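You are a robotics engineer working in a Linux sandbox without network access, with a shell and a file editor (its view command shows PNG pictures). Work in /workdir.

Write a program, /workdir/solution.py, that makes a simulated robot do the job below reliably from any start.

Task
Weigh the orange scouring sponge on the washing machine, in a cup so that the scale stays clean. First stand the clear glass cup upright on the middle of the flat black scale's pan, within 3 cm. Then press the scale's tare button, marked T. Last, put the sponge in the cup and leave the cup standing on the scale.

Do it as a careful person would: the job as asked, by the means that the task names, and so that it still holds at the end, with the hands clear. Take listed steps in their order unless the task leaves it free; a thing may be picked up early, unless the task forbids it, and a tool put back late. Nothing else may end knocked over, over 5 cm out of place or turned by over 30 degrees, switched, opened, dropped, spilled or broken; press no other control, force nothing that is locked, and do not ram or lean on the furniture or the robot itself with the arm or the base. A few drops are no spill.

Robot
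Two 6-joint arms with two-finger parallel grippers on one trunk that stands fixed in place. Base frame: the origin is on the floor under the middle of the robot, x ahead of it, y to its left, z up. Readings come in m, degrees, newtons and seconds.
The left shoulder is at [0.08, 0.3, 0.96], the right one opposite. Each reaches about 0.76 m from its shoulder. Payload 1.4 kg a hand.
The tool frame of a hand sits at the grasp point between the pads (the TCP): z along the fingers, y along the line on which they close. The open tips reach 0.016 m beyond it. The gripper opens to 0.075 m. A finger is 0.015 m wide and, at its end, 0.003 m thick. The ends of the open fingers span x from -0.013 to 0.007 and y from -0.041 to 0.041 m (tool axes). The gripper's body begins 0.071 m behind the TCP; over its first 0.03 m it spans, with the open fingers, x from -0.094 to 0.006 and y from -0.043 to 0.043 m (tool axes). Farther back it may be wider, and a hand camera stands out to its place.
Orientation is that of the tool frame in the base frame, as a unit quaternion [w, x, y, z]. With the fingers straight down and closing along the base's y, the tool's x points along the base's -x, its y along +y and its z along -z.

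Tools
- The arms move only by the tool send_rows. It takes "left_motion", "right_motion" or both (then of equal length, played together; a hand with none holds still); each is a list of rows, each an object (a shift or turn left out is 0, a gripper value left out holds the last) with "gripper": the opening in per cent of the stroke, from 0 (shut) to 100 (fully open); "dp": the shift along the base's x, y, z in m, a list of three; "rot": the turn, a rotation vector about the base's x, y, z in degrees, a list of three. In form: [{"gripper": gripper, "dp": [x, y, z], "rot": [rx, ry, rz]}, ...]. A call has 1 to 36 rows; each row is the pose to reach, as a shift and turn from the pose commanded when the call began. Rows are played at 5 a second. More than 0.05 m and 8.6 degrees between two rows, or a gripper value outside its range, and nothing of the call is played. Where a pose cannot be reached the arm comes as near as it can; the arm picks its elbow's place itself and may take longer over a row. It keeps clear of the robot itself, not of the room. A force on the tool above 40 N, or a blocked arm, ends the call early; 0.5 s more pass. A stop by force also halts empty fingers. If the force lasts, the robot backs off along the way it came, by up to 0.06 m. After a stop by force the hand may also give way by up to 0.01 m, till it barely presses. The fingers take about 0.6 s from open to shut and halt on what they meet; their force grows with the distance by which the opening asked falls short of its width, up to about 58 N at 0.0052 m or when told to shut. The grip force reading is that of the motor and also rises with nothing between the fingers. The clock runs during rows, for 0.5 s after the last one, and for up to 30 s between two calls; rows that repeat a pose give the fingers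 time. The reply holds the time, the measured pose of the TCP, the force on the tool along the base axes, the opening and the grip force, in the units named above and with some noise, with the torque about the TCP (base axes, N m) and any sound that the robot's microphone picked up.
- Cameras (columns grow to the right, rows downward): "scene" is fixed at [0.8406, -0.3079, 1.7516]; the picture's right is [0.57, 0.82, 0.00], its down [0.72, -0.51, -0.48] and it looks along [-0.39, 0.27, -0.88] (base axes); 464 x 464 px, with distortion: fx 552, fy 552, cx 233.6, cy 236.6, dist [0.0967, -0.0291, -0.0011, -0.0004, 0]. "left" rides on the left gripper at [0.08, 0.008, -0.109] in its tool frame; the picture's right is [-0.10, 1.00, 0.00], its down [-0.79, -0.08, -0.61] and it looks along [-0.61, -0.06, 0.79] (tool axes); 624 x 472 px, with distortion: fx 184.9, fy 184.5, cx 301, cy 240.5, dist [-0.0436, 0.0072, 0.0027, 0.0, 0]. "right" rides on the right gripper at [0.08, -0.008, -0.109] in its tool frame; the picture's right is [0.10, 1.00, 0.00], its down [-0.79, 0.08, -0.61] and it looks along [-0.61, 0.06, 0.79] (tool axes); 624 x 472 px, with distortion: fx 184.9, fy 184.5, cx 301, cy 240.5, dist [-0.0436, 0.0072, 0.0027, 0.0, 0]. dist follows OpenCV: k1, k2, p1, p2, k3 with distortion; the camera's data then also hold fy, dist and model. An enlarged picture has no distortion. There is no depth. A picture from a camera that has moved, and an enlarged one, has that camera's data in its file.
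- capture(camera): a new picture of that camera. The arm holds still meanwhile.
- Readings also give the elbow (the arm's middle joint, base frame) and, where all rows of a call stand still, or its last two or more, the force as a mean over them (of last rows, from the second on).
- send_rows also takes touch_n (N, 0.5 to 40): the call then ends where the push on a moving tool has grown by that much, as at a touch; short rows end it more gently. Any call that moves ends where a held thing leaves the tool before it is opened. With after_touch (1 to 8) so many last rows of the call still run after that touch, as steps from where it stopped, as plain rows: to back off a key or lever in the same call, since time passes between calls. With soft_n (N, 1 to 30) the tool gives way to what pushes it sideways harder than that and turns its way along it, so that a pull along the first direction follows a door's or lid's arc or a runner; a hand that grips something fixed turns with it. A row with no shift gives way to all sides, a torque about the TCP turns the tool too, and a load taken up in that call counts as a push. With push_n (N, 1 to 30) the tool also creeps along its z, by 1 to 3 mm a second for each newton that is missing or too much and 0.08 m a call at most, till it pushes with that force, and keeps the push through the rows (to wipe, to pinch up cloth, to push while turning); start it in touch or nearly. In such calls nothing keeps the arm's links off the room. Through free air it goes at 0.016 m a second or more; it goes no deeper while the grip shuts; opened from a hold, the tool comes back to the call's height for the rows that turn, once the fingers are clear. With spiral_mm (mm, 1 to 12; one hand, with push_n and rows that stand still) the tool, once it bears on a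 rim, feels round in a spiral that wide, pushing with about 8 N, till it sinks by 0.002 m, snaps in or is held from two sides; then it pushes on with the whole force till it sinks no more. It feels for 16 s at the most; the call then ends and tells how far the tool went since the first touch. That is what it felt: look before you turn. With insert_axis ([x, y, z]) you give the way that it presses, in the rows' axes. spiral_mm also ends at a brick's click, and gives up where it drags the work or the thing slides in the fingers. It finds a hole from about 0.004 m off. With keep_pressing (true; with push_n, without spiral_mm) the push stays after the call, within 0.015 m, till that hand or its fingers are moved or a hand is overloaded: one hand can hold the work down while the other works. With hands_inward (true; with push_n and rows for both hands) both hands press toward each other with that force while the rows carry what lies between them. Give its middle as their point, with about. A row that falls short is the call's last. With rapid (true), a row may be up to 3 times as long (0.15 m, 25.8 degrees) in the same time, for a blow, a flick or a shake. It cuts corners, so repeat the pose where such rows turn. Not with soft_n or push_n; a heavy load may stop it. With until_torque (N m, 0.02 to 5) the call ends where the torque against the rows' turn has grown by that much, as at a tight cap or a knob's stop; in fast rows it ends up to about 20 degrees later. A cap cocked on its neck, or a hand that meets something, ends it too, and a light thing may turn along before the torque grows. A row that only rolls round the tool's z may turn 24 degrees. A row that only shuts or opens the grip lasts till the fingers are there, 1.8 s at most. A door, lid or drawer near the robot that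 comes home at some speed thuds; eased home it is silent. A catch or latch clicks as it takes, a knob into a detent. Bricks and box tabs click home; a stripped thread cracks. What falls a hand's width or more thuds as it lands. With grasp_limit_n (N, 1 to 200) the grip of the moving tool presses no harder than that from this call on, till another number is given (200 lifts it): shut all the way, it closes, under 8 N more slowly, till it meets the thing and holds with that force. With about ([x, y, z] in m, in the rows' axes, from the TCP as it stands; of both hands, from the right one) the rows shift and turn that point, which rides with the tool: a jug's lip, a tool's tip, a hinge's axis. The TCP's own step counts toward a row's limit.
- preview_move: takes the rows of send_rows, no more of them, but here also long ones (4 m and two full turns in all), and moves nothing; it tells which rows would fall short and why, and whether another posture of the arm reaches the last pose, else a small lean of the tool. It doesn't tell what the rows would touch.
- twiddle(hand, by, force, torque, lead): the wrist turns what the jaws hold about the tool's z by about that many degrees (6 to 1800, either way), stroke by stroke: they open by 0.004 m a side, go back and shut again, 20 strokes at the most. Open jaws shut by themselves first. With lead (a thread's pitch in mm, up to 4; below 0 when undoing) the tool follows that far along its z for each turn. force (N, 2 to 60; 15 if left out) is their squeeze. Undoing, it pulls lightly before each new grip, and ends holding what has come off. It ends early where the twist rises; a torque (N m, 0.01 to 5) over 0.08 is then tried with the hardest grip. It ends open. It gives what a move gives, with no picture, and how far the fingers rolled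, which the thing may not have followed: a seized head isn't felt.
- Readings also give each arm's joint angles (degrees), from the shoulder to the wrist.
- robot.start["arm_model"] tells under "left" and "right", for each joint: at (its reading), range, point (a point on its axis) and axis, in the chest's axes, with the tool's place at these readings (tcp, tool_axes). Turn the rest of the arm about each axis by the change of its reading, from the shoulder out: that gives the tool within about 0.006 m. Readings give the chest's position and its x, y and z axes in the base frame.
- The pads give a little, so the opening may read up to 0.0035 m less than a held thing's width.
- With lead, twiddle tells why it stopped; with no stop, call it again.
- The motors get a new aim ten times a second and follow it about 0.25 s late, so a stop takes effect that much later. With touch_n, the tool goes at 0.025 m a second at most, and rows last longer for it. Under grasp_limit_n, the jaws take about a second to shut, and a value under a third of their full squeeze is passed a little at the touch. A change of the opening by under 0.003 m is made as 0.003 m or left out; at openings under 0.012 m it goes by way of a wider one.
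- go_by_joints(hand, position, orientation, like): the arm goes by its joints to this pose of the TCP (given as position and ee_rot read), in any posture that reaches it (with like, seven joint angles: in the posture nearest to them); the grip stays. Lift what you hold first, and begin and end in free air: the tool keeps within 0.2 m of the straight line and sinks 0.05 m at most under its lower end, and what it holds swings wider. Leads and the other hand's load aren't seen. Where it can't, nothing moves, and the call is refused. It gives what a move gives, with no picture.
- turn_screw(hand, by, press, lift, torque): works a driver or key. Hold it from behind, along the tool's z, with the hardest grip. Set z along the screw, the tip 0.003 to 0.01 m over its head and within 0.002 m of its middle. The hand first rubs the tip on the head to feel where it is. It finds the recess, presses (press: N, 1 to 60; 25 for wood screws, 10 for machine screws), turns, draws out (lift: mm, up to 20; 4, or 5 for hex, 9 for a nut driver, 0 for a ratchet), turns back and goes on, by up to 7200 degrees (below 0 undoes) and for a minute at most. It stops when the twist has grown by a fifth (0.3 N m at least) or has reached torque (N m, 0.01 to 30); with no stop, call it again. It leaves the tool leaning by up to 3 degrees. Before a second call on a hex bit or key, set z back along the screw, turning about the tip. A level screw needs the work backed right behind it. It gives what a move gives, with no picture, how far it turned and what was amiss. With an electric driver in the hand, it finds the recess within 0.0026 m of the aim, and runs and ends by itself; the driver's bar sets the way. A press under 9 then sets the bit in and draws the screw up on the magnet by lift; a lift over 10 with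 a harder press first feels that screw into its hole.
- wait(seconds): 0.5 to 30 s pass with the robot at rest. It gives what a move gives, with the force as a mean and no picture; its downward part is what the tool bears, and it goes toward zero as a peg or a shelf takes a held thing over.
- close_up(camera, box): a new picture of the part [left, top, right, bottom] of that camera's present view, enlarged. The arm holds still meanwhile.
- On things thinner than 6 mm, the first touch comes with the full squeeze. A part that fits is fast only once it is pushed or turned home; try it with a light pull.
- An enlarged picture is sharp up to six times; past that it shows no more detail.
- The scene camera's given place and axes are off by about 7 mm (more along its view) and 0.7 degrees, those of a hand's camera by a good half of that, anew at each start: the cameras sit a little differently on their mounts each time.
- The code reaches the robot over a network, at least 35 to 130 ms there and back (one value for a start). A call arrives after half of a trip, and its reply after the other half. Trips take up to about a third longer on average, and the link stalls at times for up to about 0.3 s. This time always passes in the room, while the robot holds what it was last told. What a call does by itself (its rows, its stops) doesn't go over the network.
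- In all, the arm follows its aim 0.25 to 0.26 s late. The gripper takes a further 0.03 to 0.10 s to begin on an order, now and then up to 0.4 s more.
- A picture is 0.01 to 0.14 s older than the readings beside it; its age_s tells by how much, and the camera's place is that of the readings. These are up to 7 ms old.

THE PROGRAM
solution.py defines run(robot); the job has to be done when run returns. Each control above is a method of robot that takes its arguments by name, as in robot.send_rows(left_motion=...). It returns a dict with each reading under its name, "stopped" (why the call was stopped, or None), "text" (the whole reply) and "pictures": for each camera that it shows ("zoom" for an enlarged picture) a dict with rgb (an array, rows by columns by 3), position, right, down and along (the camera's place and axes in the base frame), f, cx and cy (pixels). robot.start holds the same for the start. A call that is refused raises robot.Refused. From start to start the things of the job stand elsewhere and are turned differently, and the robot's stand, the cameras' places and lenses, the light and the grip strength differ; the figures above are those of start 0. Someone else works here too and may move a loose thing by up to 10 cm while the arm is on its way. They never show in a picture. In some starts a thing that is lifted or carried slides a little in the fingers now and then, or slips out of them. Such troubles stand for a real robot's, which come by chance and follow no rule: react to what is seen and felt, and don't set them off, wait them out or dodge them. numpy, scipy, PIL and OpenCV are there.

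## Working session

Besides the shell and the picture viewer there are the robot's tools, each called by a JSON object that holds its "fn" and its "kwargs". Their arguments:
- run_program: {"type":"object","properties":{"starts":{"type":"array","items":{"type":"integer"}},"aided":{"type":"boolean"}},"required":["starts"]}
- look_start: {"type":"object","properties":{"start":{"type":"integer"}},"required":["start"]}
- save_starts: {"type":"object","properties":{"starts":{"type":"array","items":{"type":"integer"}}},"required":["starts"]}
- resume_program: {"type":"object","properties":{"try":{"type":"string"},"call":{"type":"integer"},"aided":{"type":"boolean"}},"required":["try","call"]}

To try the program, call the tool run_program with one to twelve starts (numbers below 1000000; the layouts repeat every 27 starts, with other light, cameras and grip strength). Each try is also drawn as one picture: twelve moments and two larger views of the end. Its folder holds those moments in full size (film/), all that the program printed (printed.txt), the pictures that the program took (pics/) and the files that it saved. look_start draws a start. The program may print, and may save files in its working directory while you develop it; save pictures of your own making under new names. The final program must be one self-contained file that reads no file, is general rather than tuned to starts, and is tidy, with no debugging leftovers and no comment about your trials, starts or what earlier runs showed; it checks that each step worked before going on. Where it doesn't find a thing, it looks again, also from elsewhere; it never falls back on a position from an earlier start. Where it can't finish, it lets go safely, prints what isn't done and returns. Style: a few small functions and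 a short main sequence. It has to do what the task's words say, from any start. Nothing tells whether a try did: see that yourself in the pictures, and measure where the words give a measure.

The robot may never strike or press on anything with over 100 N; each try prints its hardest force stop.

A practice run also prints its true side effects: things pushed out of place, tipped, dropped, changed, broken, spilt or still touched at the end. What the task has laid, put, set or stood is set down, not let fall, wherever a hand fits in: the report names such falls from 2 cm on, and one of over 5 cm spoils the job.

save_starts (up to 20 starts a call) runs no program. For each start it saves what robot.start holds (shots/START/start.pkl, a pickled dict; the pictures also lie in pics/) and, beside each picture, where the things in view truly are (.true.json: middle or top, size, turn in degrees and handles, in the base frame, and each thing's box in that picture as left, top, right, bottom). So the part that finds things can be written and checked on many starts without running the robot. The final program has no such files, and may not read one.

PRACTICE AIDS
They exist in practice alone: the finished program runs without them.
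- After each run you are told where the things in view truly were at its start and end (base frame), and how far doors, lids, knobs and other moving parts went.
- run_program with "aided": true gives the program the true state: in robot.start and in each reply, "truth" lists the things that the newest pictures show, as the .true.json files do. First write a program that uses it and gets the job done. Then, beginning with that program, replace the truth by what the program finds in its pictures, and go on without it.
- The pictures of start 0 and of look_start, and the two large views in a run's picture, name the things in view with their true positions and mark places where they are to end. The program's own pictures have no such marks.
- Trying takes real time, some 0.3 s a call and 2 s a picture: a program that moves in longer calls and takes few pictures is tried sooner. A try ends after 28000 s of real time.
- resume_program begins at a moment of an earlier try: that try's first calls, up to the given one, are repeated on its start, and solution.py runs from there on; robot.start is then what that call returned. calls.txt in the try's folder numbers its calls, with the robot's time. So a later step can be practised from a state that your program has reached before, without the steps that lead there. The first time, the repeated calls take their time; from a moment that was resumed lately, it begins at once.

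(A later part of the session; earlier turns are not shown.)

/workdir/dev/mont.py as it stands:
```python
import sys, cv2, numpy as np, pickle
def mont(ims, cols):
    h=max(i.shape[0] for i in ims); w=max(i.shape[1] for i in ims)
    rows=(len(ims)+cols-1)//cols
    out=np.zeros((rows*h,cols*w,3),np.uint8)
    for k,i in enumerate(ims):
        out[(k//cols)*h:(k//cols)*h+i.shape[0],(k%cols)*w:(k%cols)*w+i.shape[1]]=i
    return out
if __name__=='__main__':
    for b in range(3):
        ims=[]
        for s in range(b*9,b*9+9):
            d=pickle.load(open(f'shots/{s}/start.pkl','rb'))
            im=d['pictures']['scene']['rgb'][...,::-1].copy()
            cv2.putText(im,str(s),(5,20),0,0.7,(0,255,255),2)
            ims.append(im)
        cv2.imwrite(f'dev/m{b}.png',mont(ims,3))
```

View /workdir/dev/m0.png

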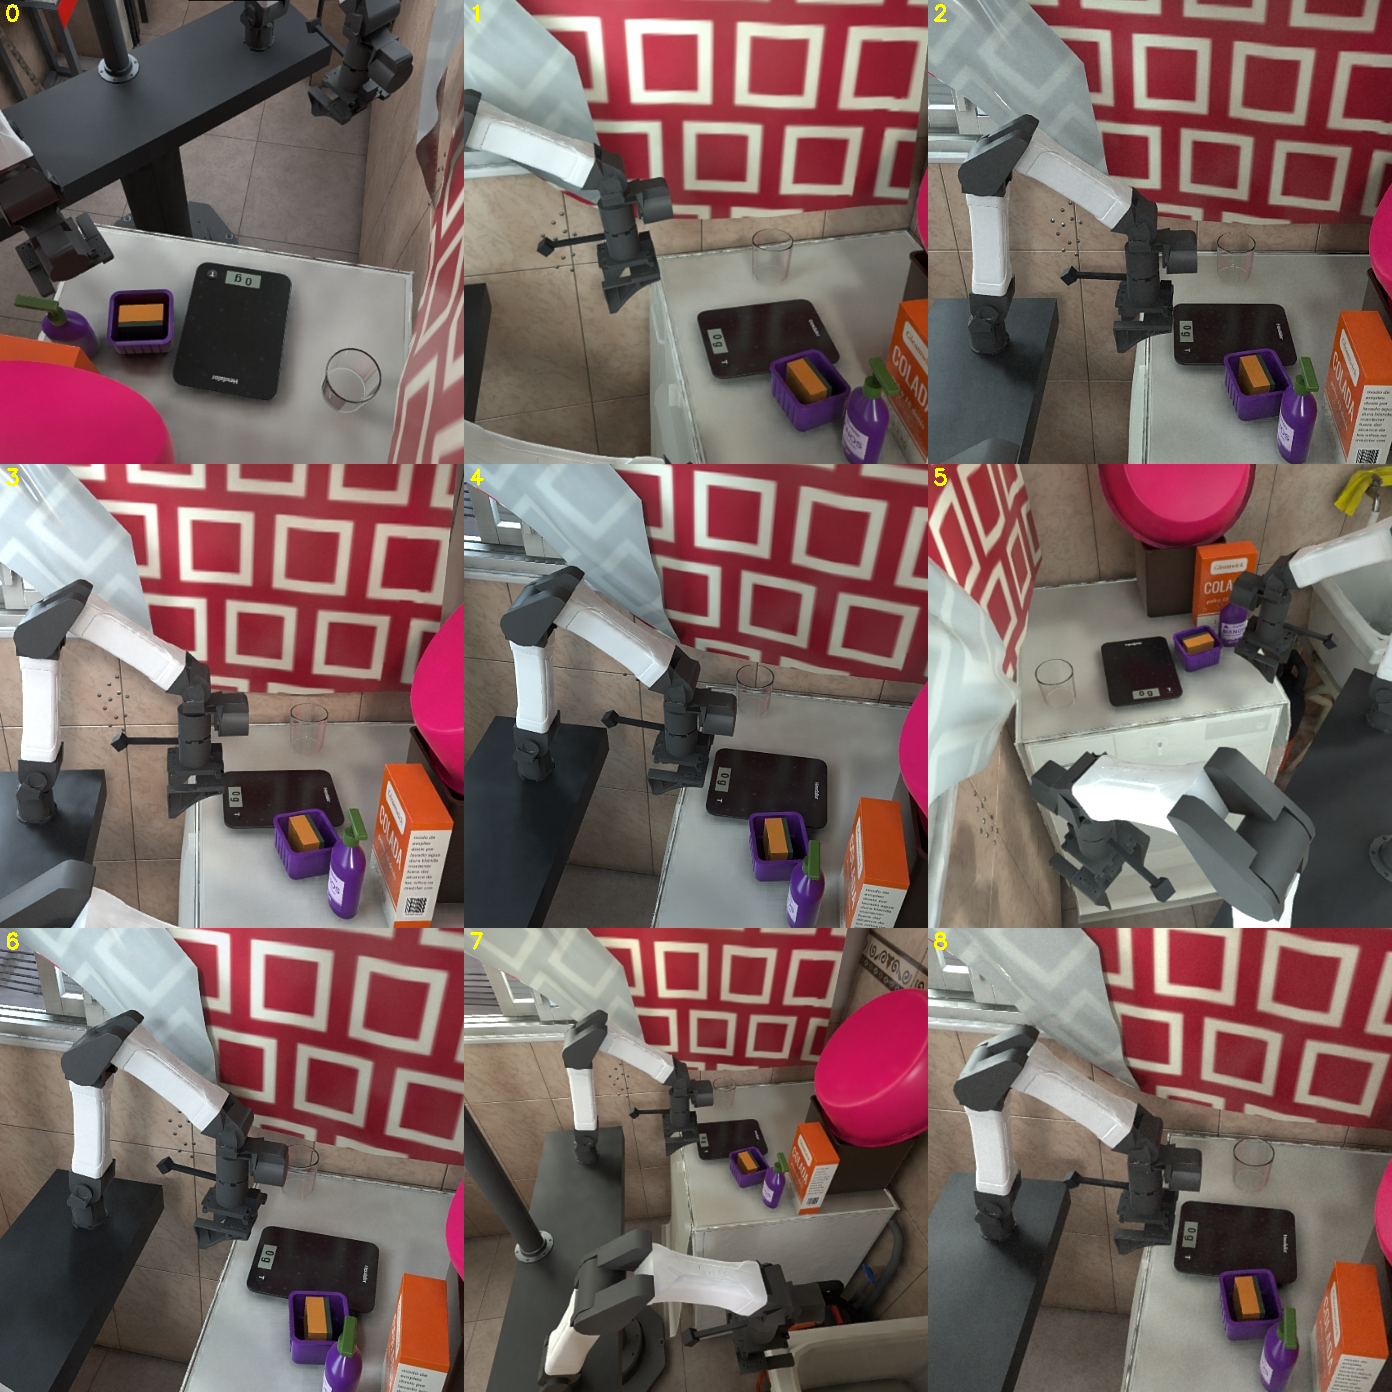

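View /workdir/dev/m1.png

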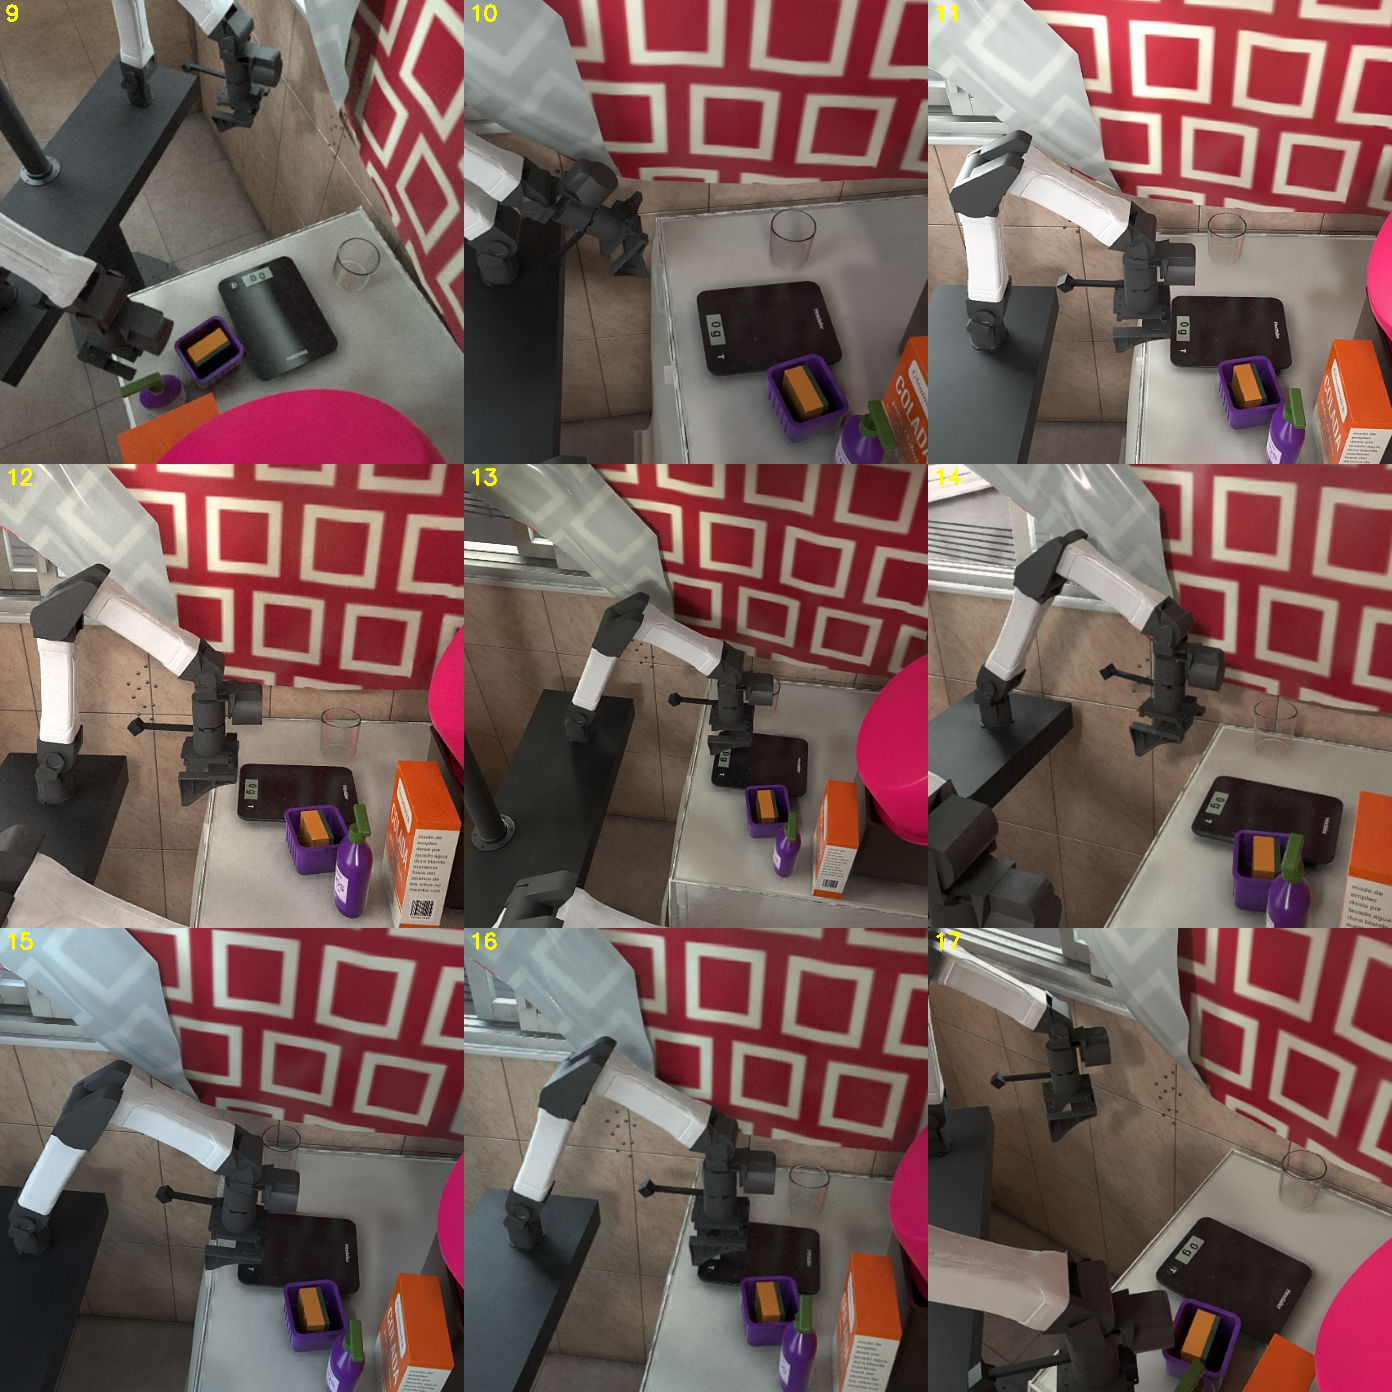

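View /workdir/dev/m2.png

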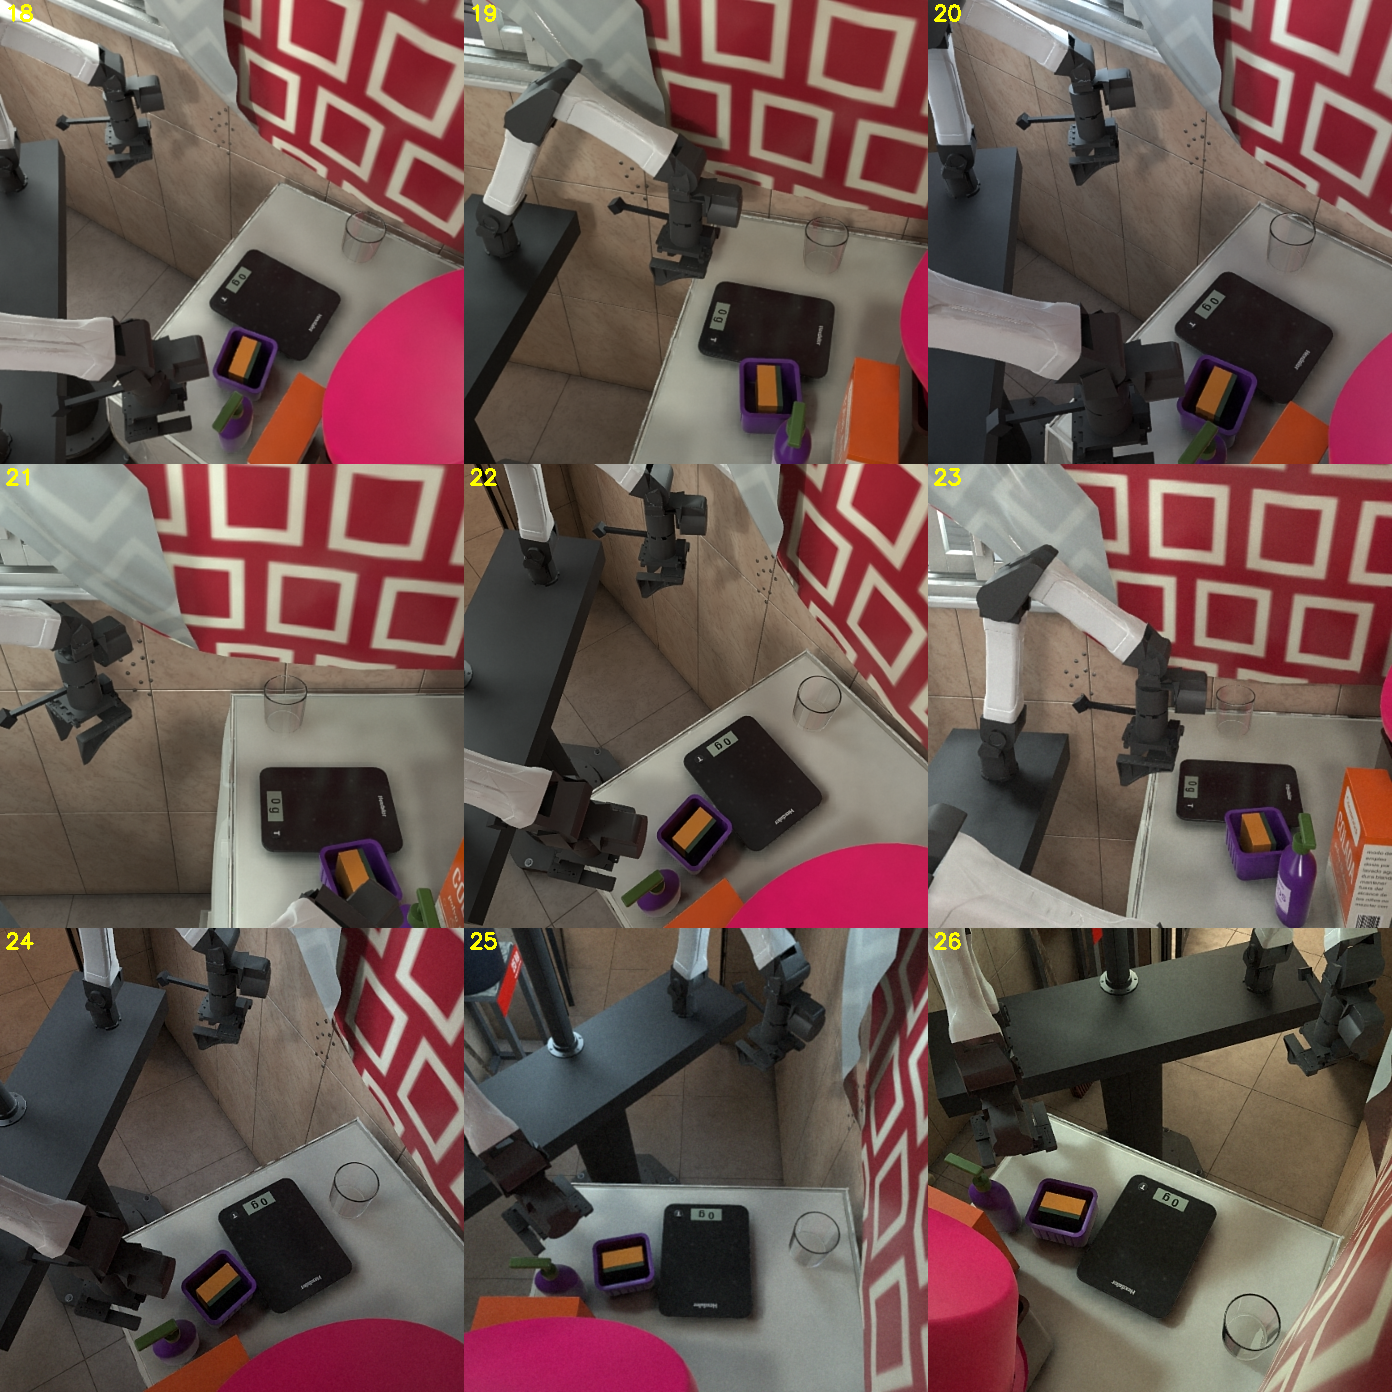

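```bash
cd /workdir; cat > dev/tab.py <<'E'
import json,pickle,numpy as np
np.set_printoptions(precision=3,suppress=True,linewidth=200)
def truth(s):
    T={}
    for c in ['scene','left','right']:
        for t in json.load(open(f'shots/{s}/pics/000_{c}.true.json'))['things']:
            n=t['name']
            if n=='tumbler' and 'top' in t: n='cupfloor'
            T.setdefault(n,t)
    return T
if __name__=='__main__':
  for s in range(30):
    T=truth(s); d=pickle.load(open(f'shots/{s}/start.pkl','rb'))
    g=lambda n,k: T.get(n,{}).get(k)
    print(s,'cup',g('tumbler','centre'),g('tumbler','size'),'pan',g('kitchen scale pan','top'),g('kitchen scale pan','yaw'),'T',g('kitchen scale tare button','centre'),'sp',g('scouring sponge','centre'),g('scouring sponge','top_z'),'bk',g('soap basket','yaw'),'pw',g('washing powder box','yaw'))
  for s in range(30):
    d=pickle.load(open(f'shots/{s}/start.pkl','rb'))
    p=d['pictures']['scene']
    print(s,d['left_position'],d['right_position'],d['left_ee_rot'],d['chest position'],p['position'],p['f'],p['rgb'].shape,d['pictures']['left']['f'],d['pictures']['left']['rgb'].shape)
  names=set()
  for s in range(30): names|=set(truth(s))
  print(names)
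E
python3 dev/tab.py
```

```text
0 cup [0.768, -0.049, 0.896] [0.08, 0.078, 0.092] pan [0.6, -0.147, 0.868] -135.0 T [0.487, -0.112, 0.869] sp [0.5, -0.255, 0.884] 0.914 bk -123.0 pw -135.0
1 cup [0.722, 0.351, 0.896] [0.08, 0.078, 0.092] pan [0.678, 0.17, 0.868] -90.0 T [0.574, 0.115, 0.869] sp [0.684, 0.023, 0.884] 0.914 bk -78.0 pw None
2 cup [0.533, 0.514, 0.896] [0.08, 0.078, 0.092] pan [0.528, 0.32, 0.868] -90.0 T [0.424, 0.265, 0.869] sp [0.534, 0.173, 0.884] 0.914 bk -78.0 pw -90.0
3 cup [0.59, 0.507, 0.896] [0.08, 0.078, 0.092] pan [0.528, 0.32, 0.868] -90.0 T [0.424, 0.265, 0.869] sp [0.534, 0.173, 0.884] 0.914 bk -78.0 pw -90.0
4 cup [0.46, 0.552, 0.896] [0.08, 0.078, 0.092] pan [0.528, 0.32, 0.868] -90.0 T [0.424, 0.265, 0.869] sp [0.534, 0.173, 0.884] 0.914 bk -78.0 pw -90.0
5 cup [0.686, 0.04, 0.896] [0.08, 0.078, 0.092] pan [0.6, -0.147, 0.868] -135.0 T [0.487, -0.112, 0.869] sp [0.5, -0.255, 0.884] 0.914 bk -123.0 pw -135.0
6 cup [0.442, 0.492, 0.896] [0.08, 0.078, 0.092] pan [0.528, 0.27, 0.868] -90.0 T [0.424, 0.215, 0.869] sp [0.534, 0.123, 0.884] 0.914 bk -78.0 pw -90.0
7 cup [0.522, 0.509, 0.896] [0.08, 0.078, 0.092] pan [0.528, 0.32, 0.868] -90.0 T [0.424, 0.265, 0.869] sp [0.534, 0.173, 0.884] 0.914 bk -78.0 pw -90.0
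8 cup [0.532, 0.481, 0.896] [0.08, 0.078, 0.092] pan [0.528, 0.32, 0.868] -90.0 T [0.424, 0.265, 0.869] sp [0.534, 0.173, 0.884] 0.914 bk -78.0 pw -90.0
9 cup [0.701, 0.006, 0.896] [0.08, 0.078, 0.092] pan [0.6, -0.147, 0.868] -135.0 T [0.487, -0.112, 0.869] sp [0.5, -0.255, 0.884] 0.914 bk -123.0 pw -135.0
10 cup [0.584, 0.273, 0.896] [0.08, 0.078, 0.092] pan [0.528, 0.12, 0.868] -90.0 T [0.424, 0.065, 0.869] sp [0.534, -0.027, 0.884] 0.914 bk -78.0 pw -90.0
11 cup [0.513, 0.536, 0.896] [0.08, 0.078, 0.092] pan [0.528, 0.32, 0.868] -90.0 T [0.424, 0.265, 0.869] sp [0.534, 0.173, 0.884] 0.914 bk -78.0 pw -90.0
12 cup [0.6, 0.469, 0.896] [0.08, 0.078, 0.092] pan [0.528, 0.32, 0.868] -90.0 T [0.424, 0.265, 0.869] sp [0.534, 0.173, 0.884] 0.914 bk -78.0 pw -90.0
13 cup [0.499, 0.45, 0.896] [0.08, 0.078, 0.092] pan [0.528, 0.27, 0.868] -90.0 T [0.424, 0.215, 0.869] sp [0.534, 0.123, 0.884] 0.914 bk -78.0 pw -90.0
14 cup [0.623, 0.391, 0.896] [0.08, 0.078, 0.092] pan [0.678, 0.17, 0.868] -90.0 T [0.574, 0.115, 0.869] sp [0.684, 0.023, 0.884] 0.914 bk -78.0 pw None
15 cup [0.515, 0.544, 0.896] [0.08, 0.078, 0.092] pan [0.578, 0.32, 0.868] -90.0 T [0.474, 0.265, 0.869] sp [0.584, 0.173, 0.884] 0.914 bk -78.0 pw -90.0
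16 cup [0.591, 0.476, 0.896] [0.08, 0.078, 0.092] pan [0.528, 0.32, 0.868] -90.0 T [0.424, 0.265, 0.869] sp [0.534, 0.173, 0.884] 0.914 bk -78.0 pw -90.0
17 cup [0.759, 0.02, 0.896] [0.08, 0.078, 0.092] pan [0.6, -0.147, 0.868] -135.0 T [0.487, -0.112, 0.869] sp [0.5, -0.255, 0.884] 0.914 bk -123.0 pw -135.0
18 cup [0.793, -0.047, 0.896] [0.08, 0.078, 0.092] pan [0.6, -0.147, 0.868] -135.0 T [0.487, -0.112, 0.869] sp [0.5, -0.255, 0.884] 0.914 bk -123.0 pw -135.0
19 cup [0.684, 0.404, 0.896] [0.08, 0.078, 0.092] pan [0.628, 0.22, 0.868] -90.0 T [0.524, 0.165, 0.869] sp [0.634, 0.073, 0.884] 0.914 bk -78.0 pw None
20 cup [0.687, 0.018, 0.896] [0.08, 0.078, 0.092] pan [0.6, -0.147, 0.868] -135.0 T [0.487, -0.112, 0.869] sp [0.5, -0.255, 0.884] 0.914 bk -123.0 pw -135.0
21 cup [0.725, 0.088, 0.896] [0.08, 0.078, 0.092] pan [0.635, -0.112, 0.868] -135.0 T [0.523, -0.077, 0.869] sp [0.535, -0.22, 0.884] 0.914 bk -123.0 pw -135.0
22 cup [0.692, 0.019, 0.896] [0.08, 0.078, 0.092] pan [0.6, -0.147, 0.868] -135.0 T [0.487, -0.112, 0.869] sp [0.5, -0.255, 0.884] 0.914 bk -123.0 pw -135.0
23 cup [0.505, 0.481, 0.896] [0.08, 0.078, 0.092] pan [0.528, 0.27, 0.868] -90.0 T [0.424, 0.215, 0.869] sp [0.534, 0.123, 0.884] 0.914 bk -78.0 pw -90.0
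24 cup [0.689, -0.019, 0.896] [0.08, 0.078, 0.092] pan [0.6, -0.147, 0.868] -135.0 T [0.487, -0.112, 0.869] sp [0.5, -0.255, 0.884] 0.914 bk -123.0 pw -135.0
25 cup [0.708, 0.021, 0.896] [0.08, 0.078, 0.092] pan [0.6, -0.147, 0.868] -135.0 T [0.487, -0.112, 0.869] sp [0.5, -0.255, 0.884] 0.914 bk -123.0 pw -135.0
26 cup [0.78, -0.04, 0.896] [0.08, 0.078, 0.092] pan [0.6, -0.147, 0.868] -135.0 T [0.487, -0.112, 0.869] sp [0.5, -0.255, 0.884] 0.914 bk -123.0 pw -135.0
27 cup [0.768, -0.049, 0.896] [0.08, 0.078, 0.092] pan [0.6, -0.147, 0.868] -135.0 T [0.487, -0.112, 0.869] sp [0.5, -0.255, 0.884] 0.914 bk -123.0 pw -135.0
28 cup [0.722, 0.351, 0.896] [0.08, 0.078, 0.092] pan [0.678, 0.17, 0.868] -90.0 T [0.574, 0.115, 0.869] sp [0.684, 0.023, 0.884] 0.914 bk -78.0 pw None
29 cup [0.533, 0.514, 0.896] [0.08, 0.078, 0.092] pan [0.528, 0.32, 0.868] -90.0 T [0.424, 0.265, 0.869] sp [0.534, 0.173, 0.884] 0.914 bk -78.0 pw -90.0
0 [0.3066, 0.2988, 0.8849] [0.3058, -0.3001, 0.8842] [0.003, 0.003, 1.0, -0.004] [0.0001, 0.0001, 0.96] [ 0.841 -0.308  1.752] 552.0 (464, 464, 3) 184.9 (472, 624, 3)
1 [0.4002, 0.2994, 0.9] [0.3981, -0.3032, 0.8844] [0.002, 0.004, 1.0, 0.002] [0.0001, 0.0001, 0.96] [ 0.395 -0.607  1.615] 619.9 (464, 464, 3) 184.9 (472, 624, 3)
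2 [0.3058, 0.2997, 0.8848] [0.3976, -0.298, 0.8845] [0.001, 0.004, 1.0, 0.003] [-0.0, -0.0001, 0.96] [ 0.382 -0.566  1.65 ] 619.9 (464, 464, 3) 184.9 (472, 624, 3)
3 [0.3059, 0.2998, 0.8852] [0.3993, -0.3022, 0.8846] [0.002, 0.004, 1.0, 0.003] [-0.0, 0.0001, 0.96] [ 0.358 -0.615  1.6  ] 619.9 (464, 464, 3) 184.9 (472, 624, 3)
4 [0.3059, 0.3002, 0.8849] [0.3976, -0.3001, 0.8842] [0.002, 0.004, 1.0, 0.003] [0.0001, 0.0, 0.96] [ 0.492 -0.473  1.751] 619.9 (464, 464, 3) 184.9 (472, 624, 3)
5 [0.3066, 0.3006, 0.8847] [0.3061, -0.3004, 0.8843] [0.002, 0.003, 1.0, 0.003] [-0.0, 0.0001, 0.96] [0.099 0.496 1.627] 455.1 (464, 464, 3) 184.9 (472, 624, 3)
6 [0.307, 0.2983, 0.8851] [0.3972, -0.2978, 0.8846] [0.003, 0.005, 1.0, -0.003] [-0.0001, 0.0, 0.96] [ 0.564 -0.516  1.682] 619.9 (464, 464, 3) 184.9 (472, 624, 3)
7 [0.3061, 0.3026, 0.8846] [0.397, -0.2999, 0.884] [0.002, -0.001, 1.0, 0.004] [-0.0001, -0.0, 0.96] [ 0.288 -0.529  1.684] 365.1 (464, 464, 3) 184.9 (472, 624, 3)
8 [0.3053, 0.2979, 0.8845] [0.3941, -0.2978, 0.8843] [0.0, 0.004, 1.0, -0.004] [0.0, 0.0001, 0.9601] [ 0.461 -0.402  1.8  ] 619.9 (464, 464, 3) 184.9 (472, 624, 3)
9 [0.3028, 0.3001, 0.8873] [0.3082, -0.2997, 0.8837] [-0.005, 0.004, 1.0, 0.003] [0.0, -0.0, 0.9601] [ 0.644 -0.459  1.719] 457.4 (464, 464, 3) 184.9 (472, 624, 3)
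10 [0.3099, 0.2988, 0.8883] [0.3938, -0.3009, 0.8847] [0.483, 0.003, 0.875, -0.001] [0.0001, -0.0001, 0.96] [ 0.308 -0.476  1.726] 619.9 (464, 464, 3) 184.9 (472, 624, 3)
11 [0.3065, 0.3001, 0.8844] [0.3992, -0.2997, 0.8845] [0.002, 0.004, 1.0, 0.003] [0.0, 0.0001, 0.96] [ 0.406 -0.435  1.783] 619.9 (464, 464, 3) 184.9 (472, 624, 3)
12 [0.3062, 0.3007, 0.8854] [0.3974, -0.2996, 0.8847] [0.002, 0.004, 1.0, 0.004] [-0.0001, 0.0, 0.9601] [ 0.446 -0.63   1.59 ] 619.9 (464, 464, 3) 184.9 (472, 624, 3)
13 [0.3939, 0.3024, 0.8921] [0.3983, -0.3007, 0.8843] [-0.006, 0.001, 1.0, 0.003] [0.0001, -0.0002, 0.9599] [ 0.499 -0.635  2.052] 619.9 (464, 464, 3) 184.9 (472, 624, 3)
14 [0.3988, 0.2976, 0.8854] [0.3983, -0.3023, 0.8847] [0.003, 0.003, 1.0, -0.003] [0.0, -0.0, 0.9599] [ 0.795 -0.659  1.494] 619.9 (464, 464, 3) 184.9 (472, 624, 3)
15 [0.3995, 0.2974, 0.8853] [0.3967, -0.3011, 0.8843] [0.005, 0.005, 1.0, -0.003] [0.0001, 0.0001, 0.9601] [ 0.489 -0.405  1.815] 619.9 (464, 464, 3) 184.9 (472, 624, 3)
16 [0.3934, 0.3022, 0.8891] [0.3983, -0.3036, 0.8842] [-0.007, 0.001, 1.0, 0.003] [0.0001, 0.0, 0.9601] [ 0.517 -0.525  1.704] 619.9 (464, 464, 3) 184.9 (472, 624, 3)
17 [0.3066, 0.2995, 0.8846] [0.3059, -0.3001, 0.8841] [0.003, 0.003, 1.0, -0.003] [-0.0, 0.0001, 0.9599] [ 0.376 -0.627  1.616] 535.4 (464, 464, 3) 184.9 (472, 624, 3)
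18 [0.3054, 0.2979, 0.8838] [0.3036, -0.2998, 0.8845] [-0.001, 0.004, 1.0, -0.003] [0.0002, -0.0001, 0.96] [ 0.426 -0.569  1.727] 492.8 (464, 464, 3) 184.9 (472, 624, 3)
19 [0.3975, 0.3012, 0.8854] [0.3974, -0.2988, 0.884] [0.002, 0.003, 1.0, 0.004] [-0.0001, -0.0002, 0.9601] [ 0.659 -0.47   1.744] 619.9 (464, 464, 3) 184.9 (472, 624, 3)
20 [0.3053, 0.3023, 0.8871] [0.3065, -0.3013, 0.8846] [0.0, 0.001, 1.0, 0.003] [0.0, 0.0001, 0.9599] [ 0.388 -0.61   1.634] 535.2 (464, 464, 3) 184.9 (472, 624, 3)
21 [0.3975, 0.2977, 0.8855] [0.3061, -0.3023, 0.8843] [0.001, 0.005, 1.0, -0.003] [-0.0, 0.0001, 0.9599] [ 0.092 -0.422  1.672] 598.0 (464, 464, 3) 184.9 (472, 624, 3)
22 [0.3056, 0.3001, 0.8853] [0.3063, -0.3008, 0.8845] [0.001, 0.0, 1.0, -0.003] [0.0001, 0.0002, 0.96] [ 0.535 -0.475  1.738] 491.6 (464, 464, 3) 184.9 (472, 624, 3)
23 [0.3062, 0.2999, 0.8847] [0.3938, -0.3003, 0.8845] [0.003, 0.004, 1.0, 0.003] [-0.0001, 0.0, 0.96] [ 0.443 -0.61   1.593] 619.9 (464, 464, 3) 184.9 (472, 624, 3)
24 [0.3064, 0.3025, 0.8851] [0.307, -0.3025, 0.8845] [0.002, 0.0, 1.0, 0.003] [-0.0001, 0.0002, 0.96] [ 0.586 -0.471  1.745] 491.7 (464, 464, 3) 184.9 (472, 624, 3)
25 [0.3063, 0.2982, 0.8852] [0.3063, -0.2997, 0.8843] [0.002, 0.006, 1.0, -0.003] [-0.0, -0.0, 0.96] [ 0.793 -0.347  1.711] 466.3 (464, 464, 3) 184.9 (472, 624, 3)
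26 [0.3062, 0.298, 0.8853] [0.3082, -0.3015, 0.8845] [0.002, 0.004, 1.0, -0.003] [-0.0001, 0.0001, 0.9599] [ 0.934 -0.224  1.725] 536.0 (464, 464, 3) 184.9 (472, 624, 3)
27 [0.3067, 0.3001, 0.8849] [0.3062, -0.3013, 0.8844] [0.004, 0.005, 1.0, 0.003] [-0.0001, -0.0001, 0.9601] [ 0.774 -0.392  1.75 ] 466.8 (464, 464, 3) 184.9 (472, 624, 3)
28 [0.4003, 0.2999, 0.901] [0.3979, -0.3029, 0.8842] [0.004, 0.004, 1.0, 0.003] [0.0001, -0.0, 0.9601] [ 0.298 -0.433  1.744] 619.9 (464, 464, 3) 184.9 (472, 624, 3)
29 [0.305, 0.2998, 0.8841] [0.3975, -0.3008, 0.8841] [-0.001, 0.004, 1.0, 0.003] [-0.0002, -0.0, 0.96] [ 0.485 -0.516  1.706] 619.9 (464, 464, 3) 184.9 (472, 624, 3)
{'kitchen scale', 'washing machine door', 'washing powder box', 'kitchen scale tare button', 'hand soap pump', 'kitchen scale pan', 'tumbler', 'soap basket', 'hand soap bottle', 'detergent drawer', 'rag box', 'washing machine start button', 'scouring sponge', 'cupfloor', 'washing machine programme dial'}
```

```bash
cd /workdir; cat > dev/tab2.py <<'E'
from tab import *
for s in [2,10,0]:
    print(s)
    for k,v in truth(s).items(): print('  ',{a:b for a,b in v.items() if a!='box'})
for s in range(27):
    T=truth(s)
    c=np.array(T['tumbler']['centre'][:2]); p=np.array(T['kitchen scale pan']['top'][:2]); y=np.radians(T['kitchen scale pan']['yaw']+90)
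    R=np.array([[np.cos(y),np.sin(y)],[-np.sin(y),np.cos(y)]])
    sp=np.array(T['scouring sponge']['centre'][:2]); tb=np.array(T['kitchen scale tare button']['centre'][:2])
    f=lambda q:[round(float(np.hypot(*(q-[0.06,sy]))-0.02),3) for sy in (0.3,-0.3)]
    print(s,'cup rel',R@(c-p),'dist cup',f(c),'pan',f(p),'T',f(tb),'sponge',f(sp), T['tumbler']['yaw'])
E
cd /workdir; PYTHONPATH=dev python3 dev/tab2.py
python3 - <<'E'
import sys; sys.path.insert(0,'dev')
from mont import *
ims=[]
for s,c in [(2,'left'),(10,'left'),(16,'left'),(5,'right')]:
    d=pickle.load(open(f'shots/{s}/start.pkl','rb'))
    ims.append(d['pictures'][c]['rgb'][...,::-1].copy())
cv2.imwrite('dev/m.png',mont(ims,2))
E
```

```text
2
   {'name': 'tumbler', 'centre': [0.533, 0.514, 0.896], 'size': [0.08, 0.078, 0.092], 'yaw': -44.0, 'tilt': 0, 'foot_top_z': [0.85, 0.942]}
   {'name': 'kitchen scale pan', 'top': [0.528, 0.32, 0.868], 'size': [0.146, 0.14], 'yaw': -90.0}
   {'name': 'kitchen scale tare button', 'centre': [0.424, 0.265, 0.869], 'handles': [[0.424, 0.265, 0.871]], 'moves': 'slides', 'axis': [0.0, 0.0, -1.0], 'now': -0.0, 'shut_open': [0.0, 0.002]}
   {'name': 'scouring sponge', 'centre': [0.534, 0.173, 0.884], 'corners': [[0.558, 0.143, 0.902], [0.544, 0.21, 0.902], [0.511, 0.202, 0.865], [0.525, 0.137, 0.867]], 'top_z': 0.914}
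   {'name': 'tumbler', 'top': [0.533, 0.514, 0.862], 'size': [0.049, 0.049], 'yaw': -44.0}
   {'name': 'washing machine programme dial', 'centre': [0.349, 0.305, 0.768], 'handles': [[0.341, 0.305, 0.768]], 'moves': 'turns', 'axis': [1.0, 0.0, 0.0], 'pivot': [0.358, 0.305, 0.768], 'now': 0.0, 'shut_open': [0.0, 300.0]}
   {'name': 'kitchen scale', 'centre': [0.51, 0.32, 0.859], 'size': [0.17, 0.22, 0.018], 'yaw': -90.0, 'tilt': 0, 'foot_top_z': [0.85, 0.868]}
   {'name': 'detergent drawer', 'centre': [0.407, 0.503, 0.767], 'handles': [[0.337, 0.505, 0.765]], 'moves': 'slides', 'axis': [-1.0, 0.0, 0.0], 'now': -0.0, 'shut_open': [0.0, 0.13]}
   {'name': 'soap basket', 'centre': [0.535, 0.172, 0.88], 'size': [0.095, 0.085, 0.06], 'yaw': -78.0, 'tilt': 0, 'foot_top_z': [0.85, 0.91]}
   {'name': 'washing machine start button', 'centre': [0.353, 0.055, 0.776], 'handles': [[0.349, 0.055, 0.776]], 'moves': 'slides', 'axis': [1.0, 0.0, 0.0], 'now': -0.0, 'shut_open': [0.0, 0.004]}
   {'name': 'hand soap bottle', 'centre': [0.58, 0.072, 0.922], 'size': [0.072, 0.05, 0.145], 'yaw': -90.0, 'tilt': 0, 'foot_top_z': [0.85, 0.995]}
   {'name': 'hand soap pump', 'centre': [0.58, 0.054, 1.025], 'handles': [[0.58, 0.072, 1.03]], 'moves': 'slides', 'axis': [0.0, 0.0, -1.0], 'now': -0.0, 'shut_open': [0.0, 0.013]}
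   {'name': 'washing powder box', 'centre': [0.667, 0.078, 0.956], 'size': [0.135, 0.055, 0.213], 'yaw': -90.0, 'tilt': 0, 'foot_top_z': [0.85, 1.063]}
   {'name': 'washing machine door', 'centre': [0.346, 0.304, 0.455], 'handles': [[0.305, 0.098, 0.455]], 'moves': 'turns', 'axis': [0.0, 0.0, -1.0], 'pivot': [0.338, 0.55, 0.455], 'now': -0.0, 'shut_open': [0.0, 92.0]}
10
   {'name': 'tumbler', 'centre': [0.584, 0.273, 0.896], 'size': [0.08, 0.078, 0.092], 'yaw': 127.0, 'tilt': 0, 'foot_top_z': [0.85, 0.942]}
   {'name': 'kitchen scale pan', 'top': [0.528, 0.12, 0.868], 'size': [0.146, 0.14], 'yaw': -90.0}
   {'name': 'kitchen scale tare button', 'centre': [0.424, 0.065, 0.869], 'handles': [[0.424, 0.065, 0.871]], 'moves': 'slides', 'axis': [0.0, 0.0, -1.0], 'now': -0.0, 'shut_open': [0.0, 0.002]}
   {'name': 'scouring sponge', 'centre': [0.534, -0.027, 0.884], 'corners': [[0.558, -0.057, 0.902], [0.544, 0.01, 0.902], [0.511, 0.002, 0.865], [0.525, -0.063, 0.867]], 'top_z': 0.914}
   {'name': 'tumbler', 'top': [0.584, 0.273, 0.862], 'size': [0.049, 0.049], 'yaw': 127.0}
   {'name': 'detergent drawer', 'centre': [0.407, 0.303, 0.767], 'handles': [[0.337, 0.305, 0.765]], 'moves': 'slides', 'axis': [-1.0, 0.0, 0.0], 'now': -0.0, 'shut_open': [0.0, 0.13]}
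   {'name': 'washing machine start button', 'centre': [0.353, -0.145, 0.776], 'handles': [[0.349, -0.145, 0.776]], 'moves': 'slides', 'axis': [1.0, 0.0, 0.0], 'now': -0.0, 'shut_open': [0.0, 0.004]}
   {'name': 'washing machine programme dial', 'centre': [0.349, 0.105, 0.768], 'handles': [[0.341, 0.105, 0.768]], 'moves': 'turns', 'axis': [1.0, 0.0, 0.0], 'pivot': [0.358, 0.105, 0.768], 'now': 0.0, 'shut_open': [0.0, 300.0]}
   {'name': 'hand soap bottle', 'centre': [0.58, -0.128, 0.922], 'size': [0.072, 0.05, 0.145], 'yaw': -90.0, 'tilt': 0, 'foot_top_z': [0.85, 0.995]}
   {'name': 'kitchen scale', 'centre': [0.51, 0.12, 0.859], 'size': [0.17, 0.22, 0.018], 'yaw': -90.0, 'tilt': 0, 'foot_top_z': [0.85, 0.868]}
   {'name': 'hand soap pump', 'centre': [0.58, -0.146, 1.025], 'handles': [[0.58, -0.128, 1.03]], 'moves': 'slides', 'axis': [0.0, 0.0, -1.0], 'now': -0.0, 'shut_open': [0.0, 0.013]}
   {'name': 'soap basket', 'centre': [0.535, -0.028, 0.88], 'size': [0.095, 0.085, 0.06], 'yaw': -78.0, 'tilt': 0, 'foot_top_z': [0.85, 0.91]}
   {'name': 'washing powder box', 'centre': [0.667, -0.122, 0.956], 'size': [0.135, 0.055, 0.213], 'yaw': -90.0, 'tilt': 0, 'foot_top_z': [0.85, 1.063]}
0
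   {'name': 'tumbler', 'centre': [0.768, -0.049, 0.896], 'size': [0.08, 0.078, 0.092], 'yaw': -52.0, 'tilt': 0, 'foot_top_z': [0.85, 0.942]}
   {'name': 'kitchen scale pan', 'top': [0.6, -0.147, 0.868], 'size': [0.146, 0.14], 'yaw': -135.0}
   {'name': 'kitchen scale tare button', 'centre': [0.487, -0.112, 0.869], 'handles': [[0.487, -0.112, 0.871]], 'moves': 'slides', 'axis': [0.0, 0.0, -1.0], 'now': -0.0, 'shut_open': [0.0, 0.002]}
   {'name': 'scouring sponge', 'centre': [0.5, -0.255, 0.884], 'corners': [[0.496, -0.293, 0.902], [0.533, -0.236, 0.902], [0.504, -0.218, 0.865], [0.468, -0.274, 0.867]], 'top_z': 0.914}
   {'name': 'tumbler', 'top': [0.768, -0.049, 0.862], 'size': [0.049, 0.049], 'yaw': -52.0}
   {'name': 'hand soap bottle', 'centre': [0.461, -0.359, 0.922], 'size': [0.072, 0.05, 0.145], 'yaw': -135.0, 'tilt': 0, 'foot_top_z': [0.85, 0.995]}
   {'name': 'soap basket', 'centre': [0.5, -0.257, 0.88], 'size': [0.095, 0.085, 0.06], 'yaw': -123.0, 'tilt': 0, 'foot_top_z': [0.85, 0.91]}
   {'name': 'hand soap pump', 'centre': [0.448, -0.372, 1.025], 'handles': [[0.461, -0.359, 1.03]], 'moves': 'slides', 'axis': [0.0, 0.0, -1.0], 'now': -0.0, 'shut_open': [0.0, 0.013]}
   {'name': 'washing powder box', 'centre': [0.527, -0.416, 0.956], 'size': [0.135, 0.055, 0.213], 'yaw': -135.0, 'tilt': 0, 'foot_top_z': [0.85, 1.063]}
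   {'name': 'kitchen scale', 'centre': [0.587, -0.134, 0.859], 'size': [0.17, 0.22, 0.018], 'yaw': -135.0, 'tilt': 0, 'foot_top_z': [0.85, 0.868]}
   {'name': 'washing machine programme dial', 'centre': [0.463, -0.031, 0.768], 'handles': [[0.457, -0.025, 0.768]], 'moves': 'turns', 'axis': [0.71, -0.71, 0.0], 'pivot': [0.469, -0.037, 0.768], 'now': 0.0, 'shut_open': [0.0, 300.0]}
   {'name': 'rag box', 'centre': [0.693, -0.46, 0.951], 'size': [0.2, 0.2, 0.203], 'yaw': -135.0, 'tilt': 0, 'foot_top_z': [0.85, 1.053]}
   {'name': 'detergent drawer', 'centre': [0.644, 0.068, 0.767], 'handles': [[0.595, 0.119, 0.765]], 'moves': 'slides', 'axis': [-0.71, 0.71, 0.0], 'now': -0.0, 'shut_open': [0.0, 0.13]}
0 cup rel [0.049 0.188] dist cup [0.769, 0.731] pan [0.681, 0.541] T [0.573, 0.447] sponge [0.688, 0.422] -52.0
1 cup rel [0.044 0.181] dist cup [0.644, 0.908] pan [0.612, 0.756] T [0.526, 0.641] sponge [0.663, 0.683] 111.0
2 cup rel [0.005 0.194] dist cup [0.499, 0.921] pan [0.448, 0.757] T [0.346, 0.652] sponge [0.471, 0.65] -44.0
3 cup rel [0.062 0.187] dist cup [0.549, 0.945] pan [0.448, 0.757] T [0.346, 0.652] sponge [0.471, 0.65] 142.0
4 cup rel [-0.068  0.232] dist cup [0.453, 0.921] pan [0.448, 0.757] T [0.346, 0.652] sponge [0.471, 0.65] -173.0
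5 cup rel [-0.071  0.193] dist cup [0.658, 0.692] pan [0.681, 0.541] T [0.573, 0.447] sponge [0.688, 0.422] 69.0
6 cup rel [-0.086  0.222] dist cup [0.408, 0.859] pan [0.449, 0.718] T [0.354, 0.611] sponge [0.486, 0.615] -66.0
7 cup rel [-0.006  0.189] dist cup [0.487, 0.912] pan [0.448, 0.757] T [0.346, 0.652] sponge [0.471, 0.65] -66.0
8 cup rel [0.004 0.161] dist cup [0.486, 0.893] pan [0.448, 0.757] T [0.346, 0.652] sponge [0.471, 0.65] 93.0
9 cup rel [-0.037  0.18 ] dist cup [0.685, 0.69] pan [0.681, 0.541] T [0.573, 0.447] sponge [0.688, 0.422] -50.0
10 cup rel [0.056 0.153] dist cup [0.505, 0.756] pan [0.481, 0.609] T [0.413, 0.495] sponge [0.556, 0.527] 127.0
11 cup rel [-0.015  0.216] dist cup [0.491, 0.931] pan [0.448, 0.757] T [0.346, 0.652] sponge [0.471, 0.65] -173.0
12 cup rel [0.072 0.149] dist cup [0.546, 0.92] pan [0.448, 0.757] T [0.346, 0.652] sponge [0.471, 0.65] -13.0
13 cup rel [-0.029  0.18 ] dist cup [0.444, 0.849] pan [0.449, 0.718] T [0.354, 0.611] sponge [0.486, 0.615] -105.0
14 cup rel [-0.055  0.221] dist cup [0.55, 0.871] pan [0.612, 0.756] T [0.526, 0.641] sponge [0.663, 0.683] -64.0
15 cup rel [-0.063  0.224] dist cup [0.496, 0.939] pan [0.498, 0.788] T [0.395, 0.68] sponge [0.519, 0.686] 149.0
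16 cup rel [0.063 0.156] dist cup [0.539, 0.92] pan [0.448, 0.757] T [0.346, 0.652] sponge [0.471, 0.65] -40.0
17 cup rel [-0.006  0.231] dist cup [0.733, 0.749] pan [0.681, 0.541] T [0.573, 0.447] sponge [0.688, 0.422] -12.0
18 cup rel [0.066 0.207] dist cup [0.791, 0.755] pan [0.681, 0.541] T [0.573, 0.447] sponge [0.688, 0.422] -177.0
19 cup rel [0.056 0.184] dist cup [0.613, 0.921] pan [0.554, 0.75] T [0.463, 0.637] sponge [0.597, 0.665] -1.0
20 cup rel [-0.055  0.178] dist cup [0.667, 0.683] pan [0.681, 0.541] T [0.573, 0.447] sponge [0.688, 0.422] 176.0
21 cup rel [-0.078  0.205] dist cup [0.678, 0.75] pan [0.687, 0.585] T [0.577, 0.494] sponge [0.684, 0.462] 62.0
22 cup rel [-0.052  0.182] dist cup [0.672, 0.688] pan [0.681, 0.541] T [0.573, 0.447] sponge [0.688, 0.422] 143.0
23 cup rel [-0.023  0.211] dist cup [0.46, 0.879] pan [0.449, 0.718] T [0.354, 0.611] sponge [0.486, 0.615] -126.0
24 cup rel [-0.028  0.153] dist cup [0.685, 0.669] pan [0.681, 0.541] T [0.573, 0.447] sponge [0.688, 0.422] -133.0
25 cup rel [-0.042  0.195] dist cup [0.686, 0.703] pan [0.681, 0.541] T [0.573, 0.447] sponge [0.688, 0.422] -53.0
26 cup rel [0.052 0.203] dist cup [0.776, 0.746] pan [0.681, 0.541] T [0.573, 0.447] sponge [0.688, 0.422] 105.0
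```

View /workdir/dev/m.png

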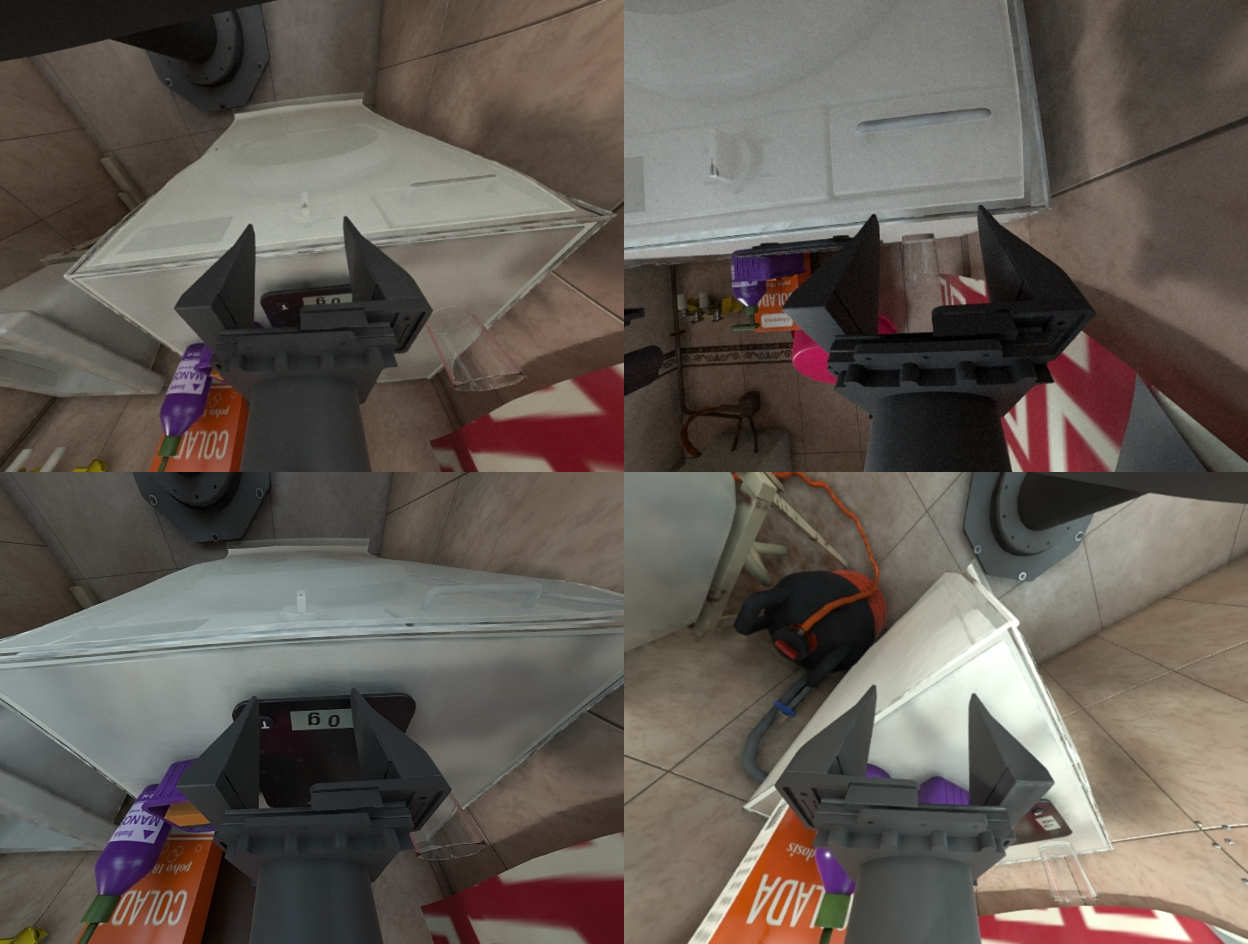

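```bash
cd /workdir; cat > solution.py <<'E'
import numpy as np, json
def run(robot):
    print(list(robot.start.keys()))
    print([a for a in dir(robot) if not a.startswith('__')])
    r=robot.close_up(camera='left', box=[255,220,335,300])
    print(r['text']); print({k:v for k,v in r['pictures']['zoom'].items() if k!='rgb'}, r['pictures']['zoom']['rgb'].shape)
    r=robot.close_up(camera='scene', box=[295,345,390,440])
    print(r['text']); print({k:v for k,v in r['pictures']['zoom'].items() if k!='rgb'}, r['pictures']['zoom']['rgb'].shape)
    r=robot.close_up(camera='scene', box=[285,195,375,285])
    r=robot.close_up(camera='scene', box=[220,290,310,380])
    r=robot.close_up(camera='left', box=[200,180,400,330])
    r=robot.send_rows(left_motion=[{'dp':[0,0,0.03*i]} for i in range(1,5)])
    print(r['text']); print(list(r.keys()), list(r['pictures'].keys()))
    r=robot.preview_move(left_motion=[{'dp':[0.6,0,0.0]}])
    print(r)
    r=robot.capture(camera='left')
    print(r['text']); print(list(r.keys()), list(r['pictures'].keys()))
    r=robot.wait(seconds=1)
    print(r)
E
```

```text
(no output)
```

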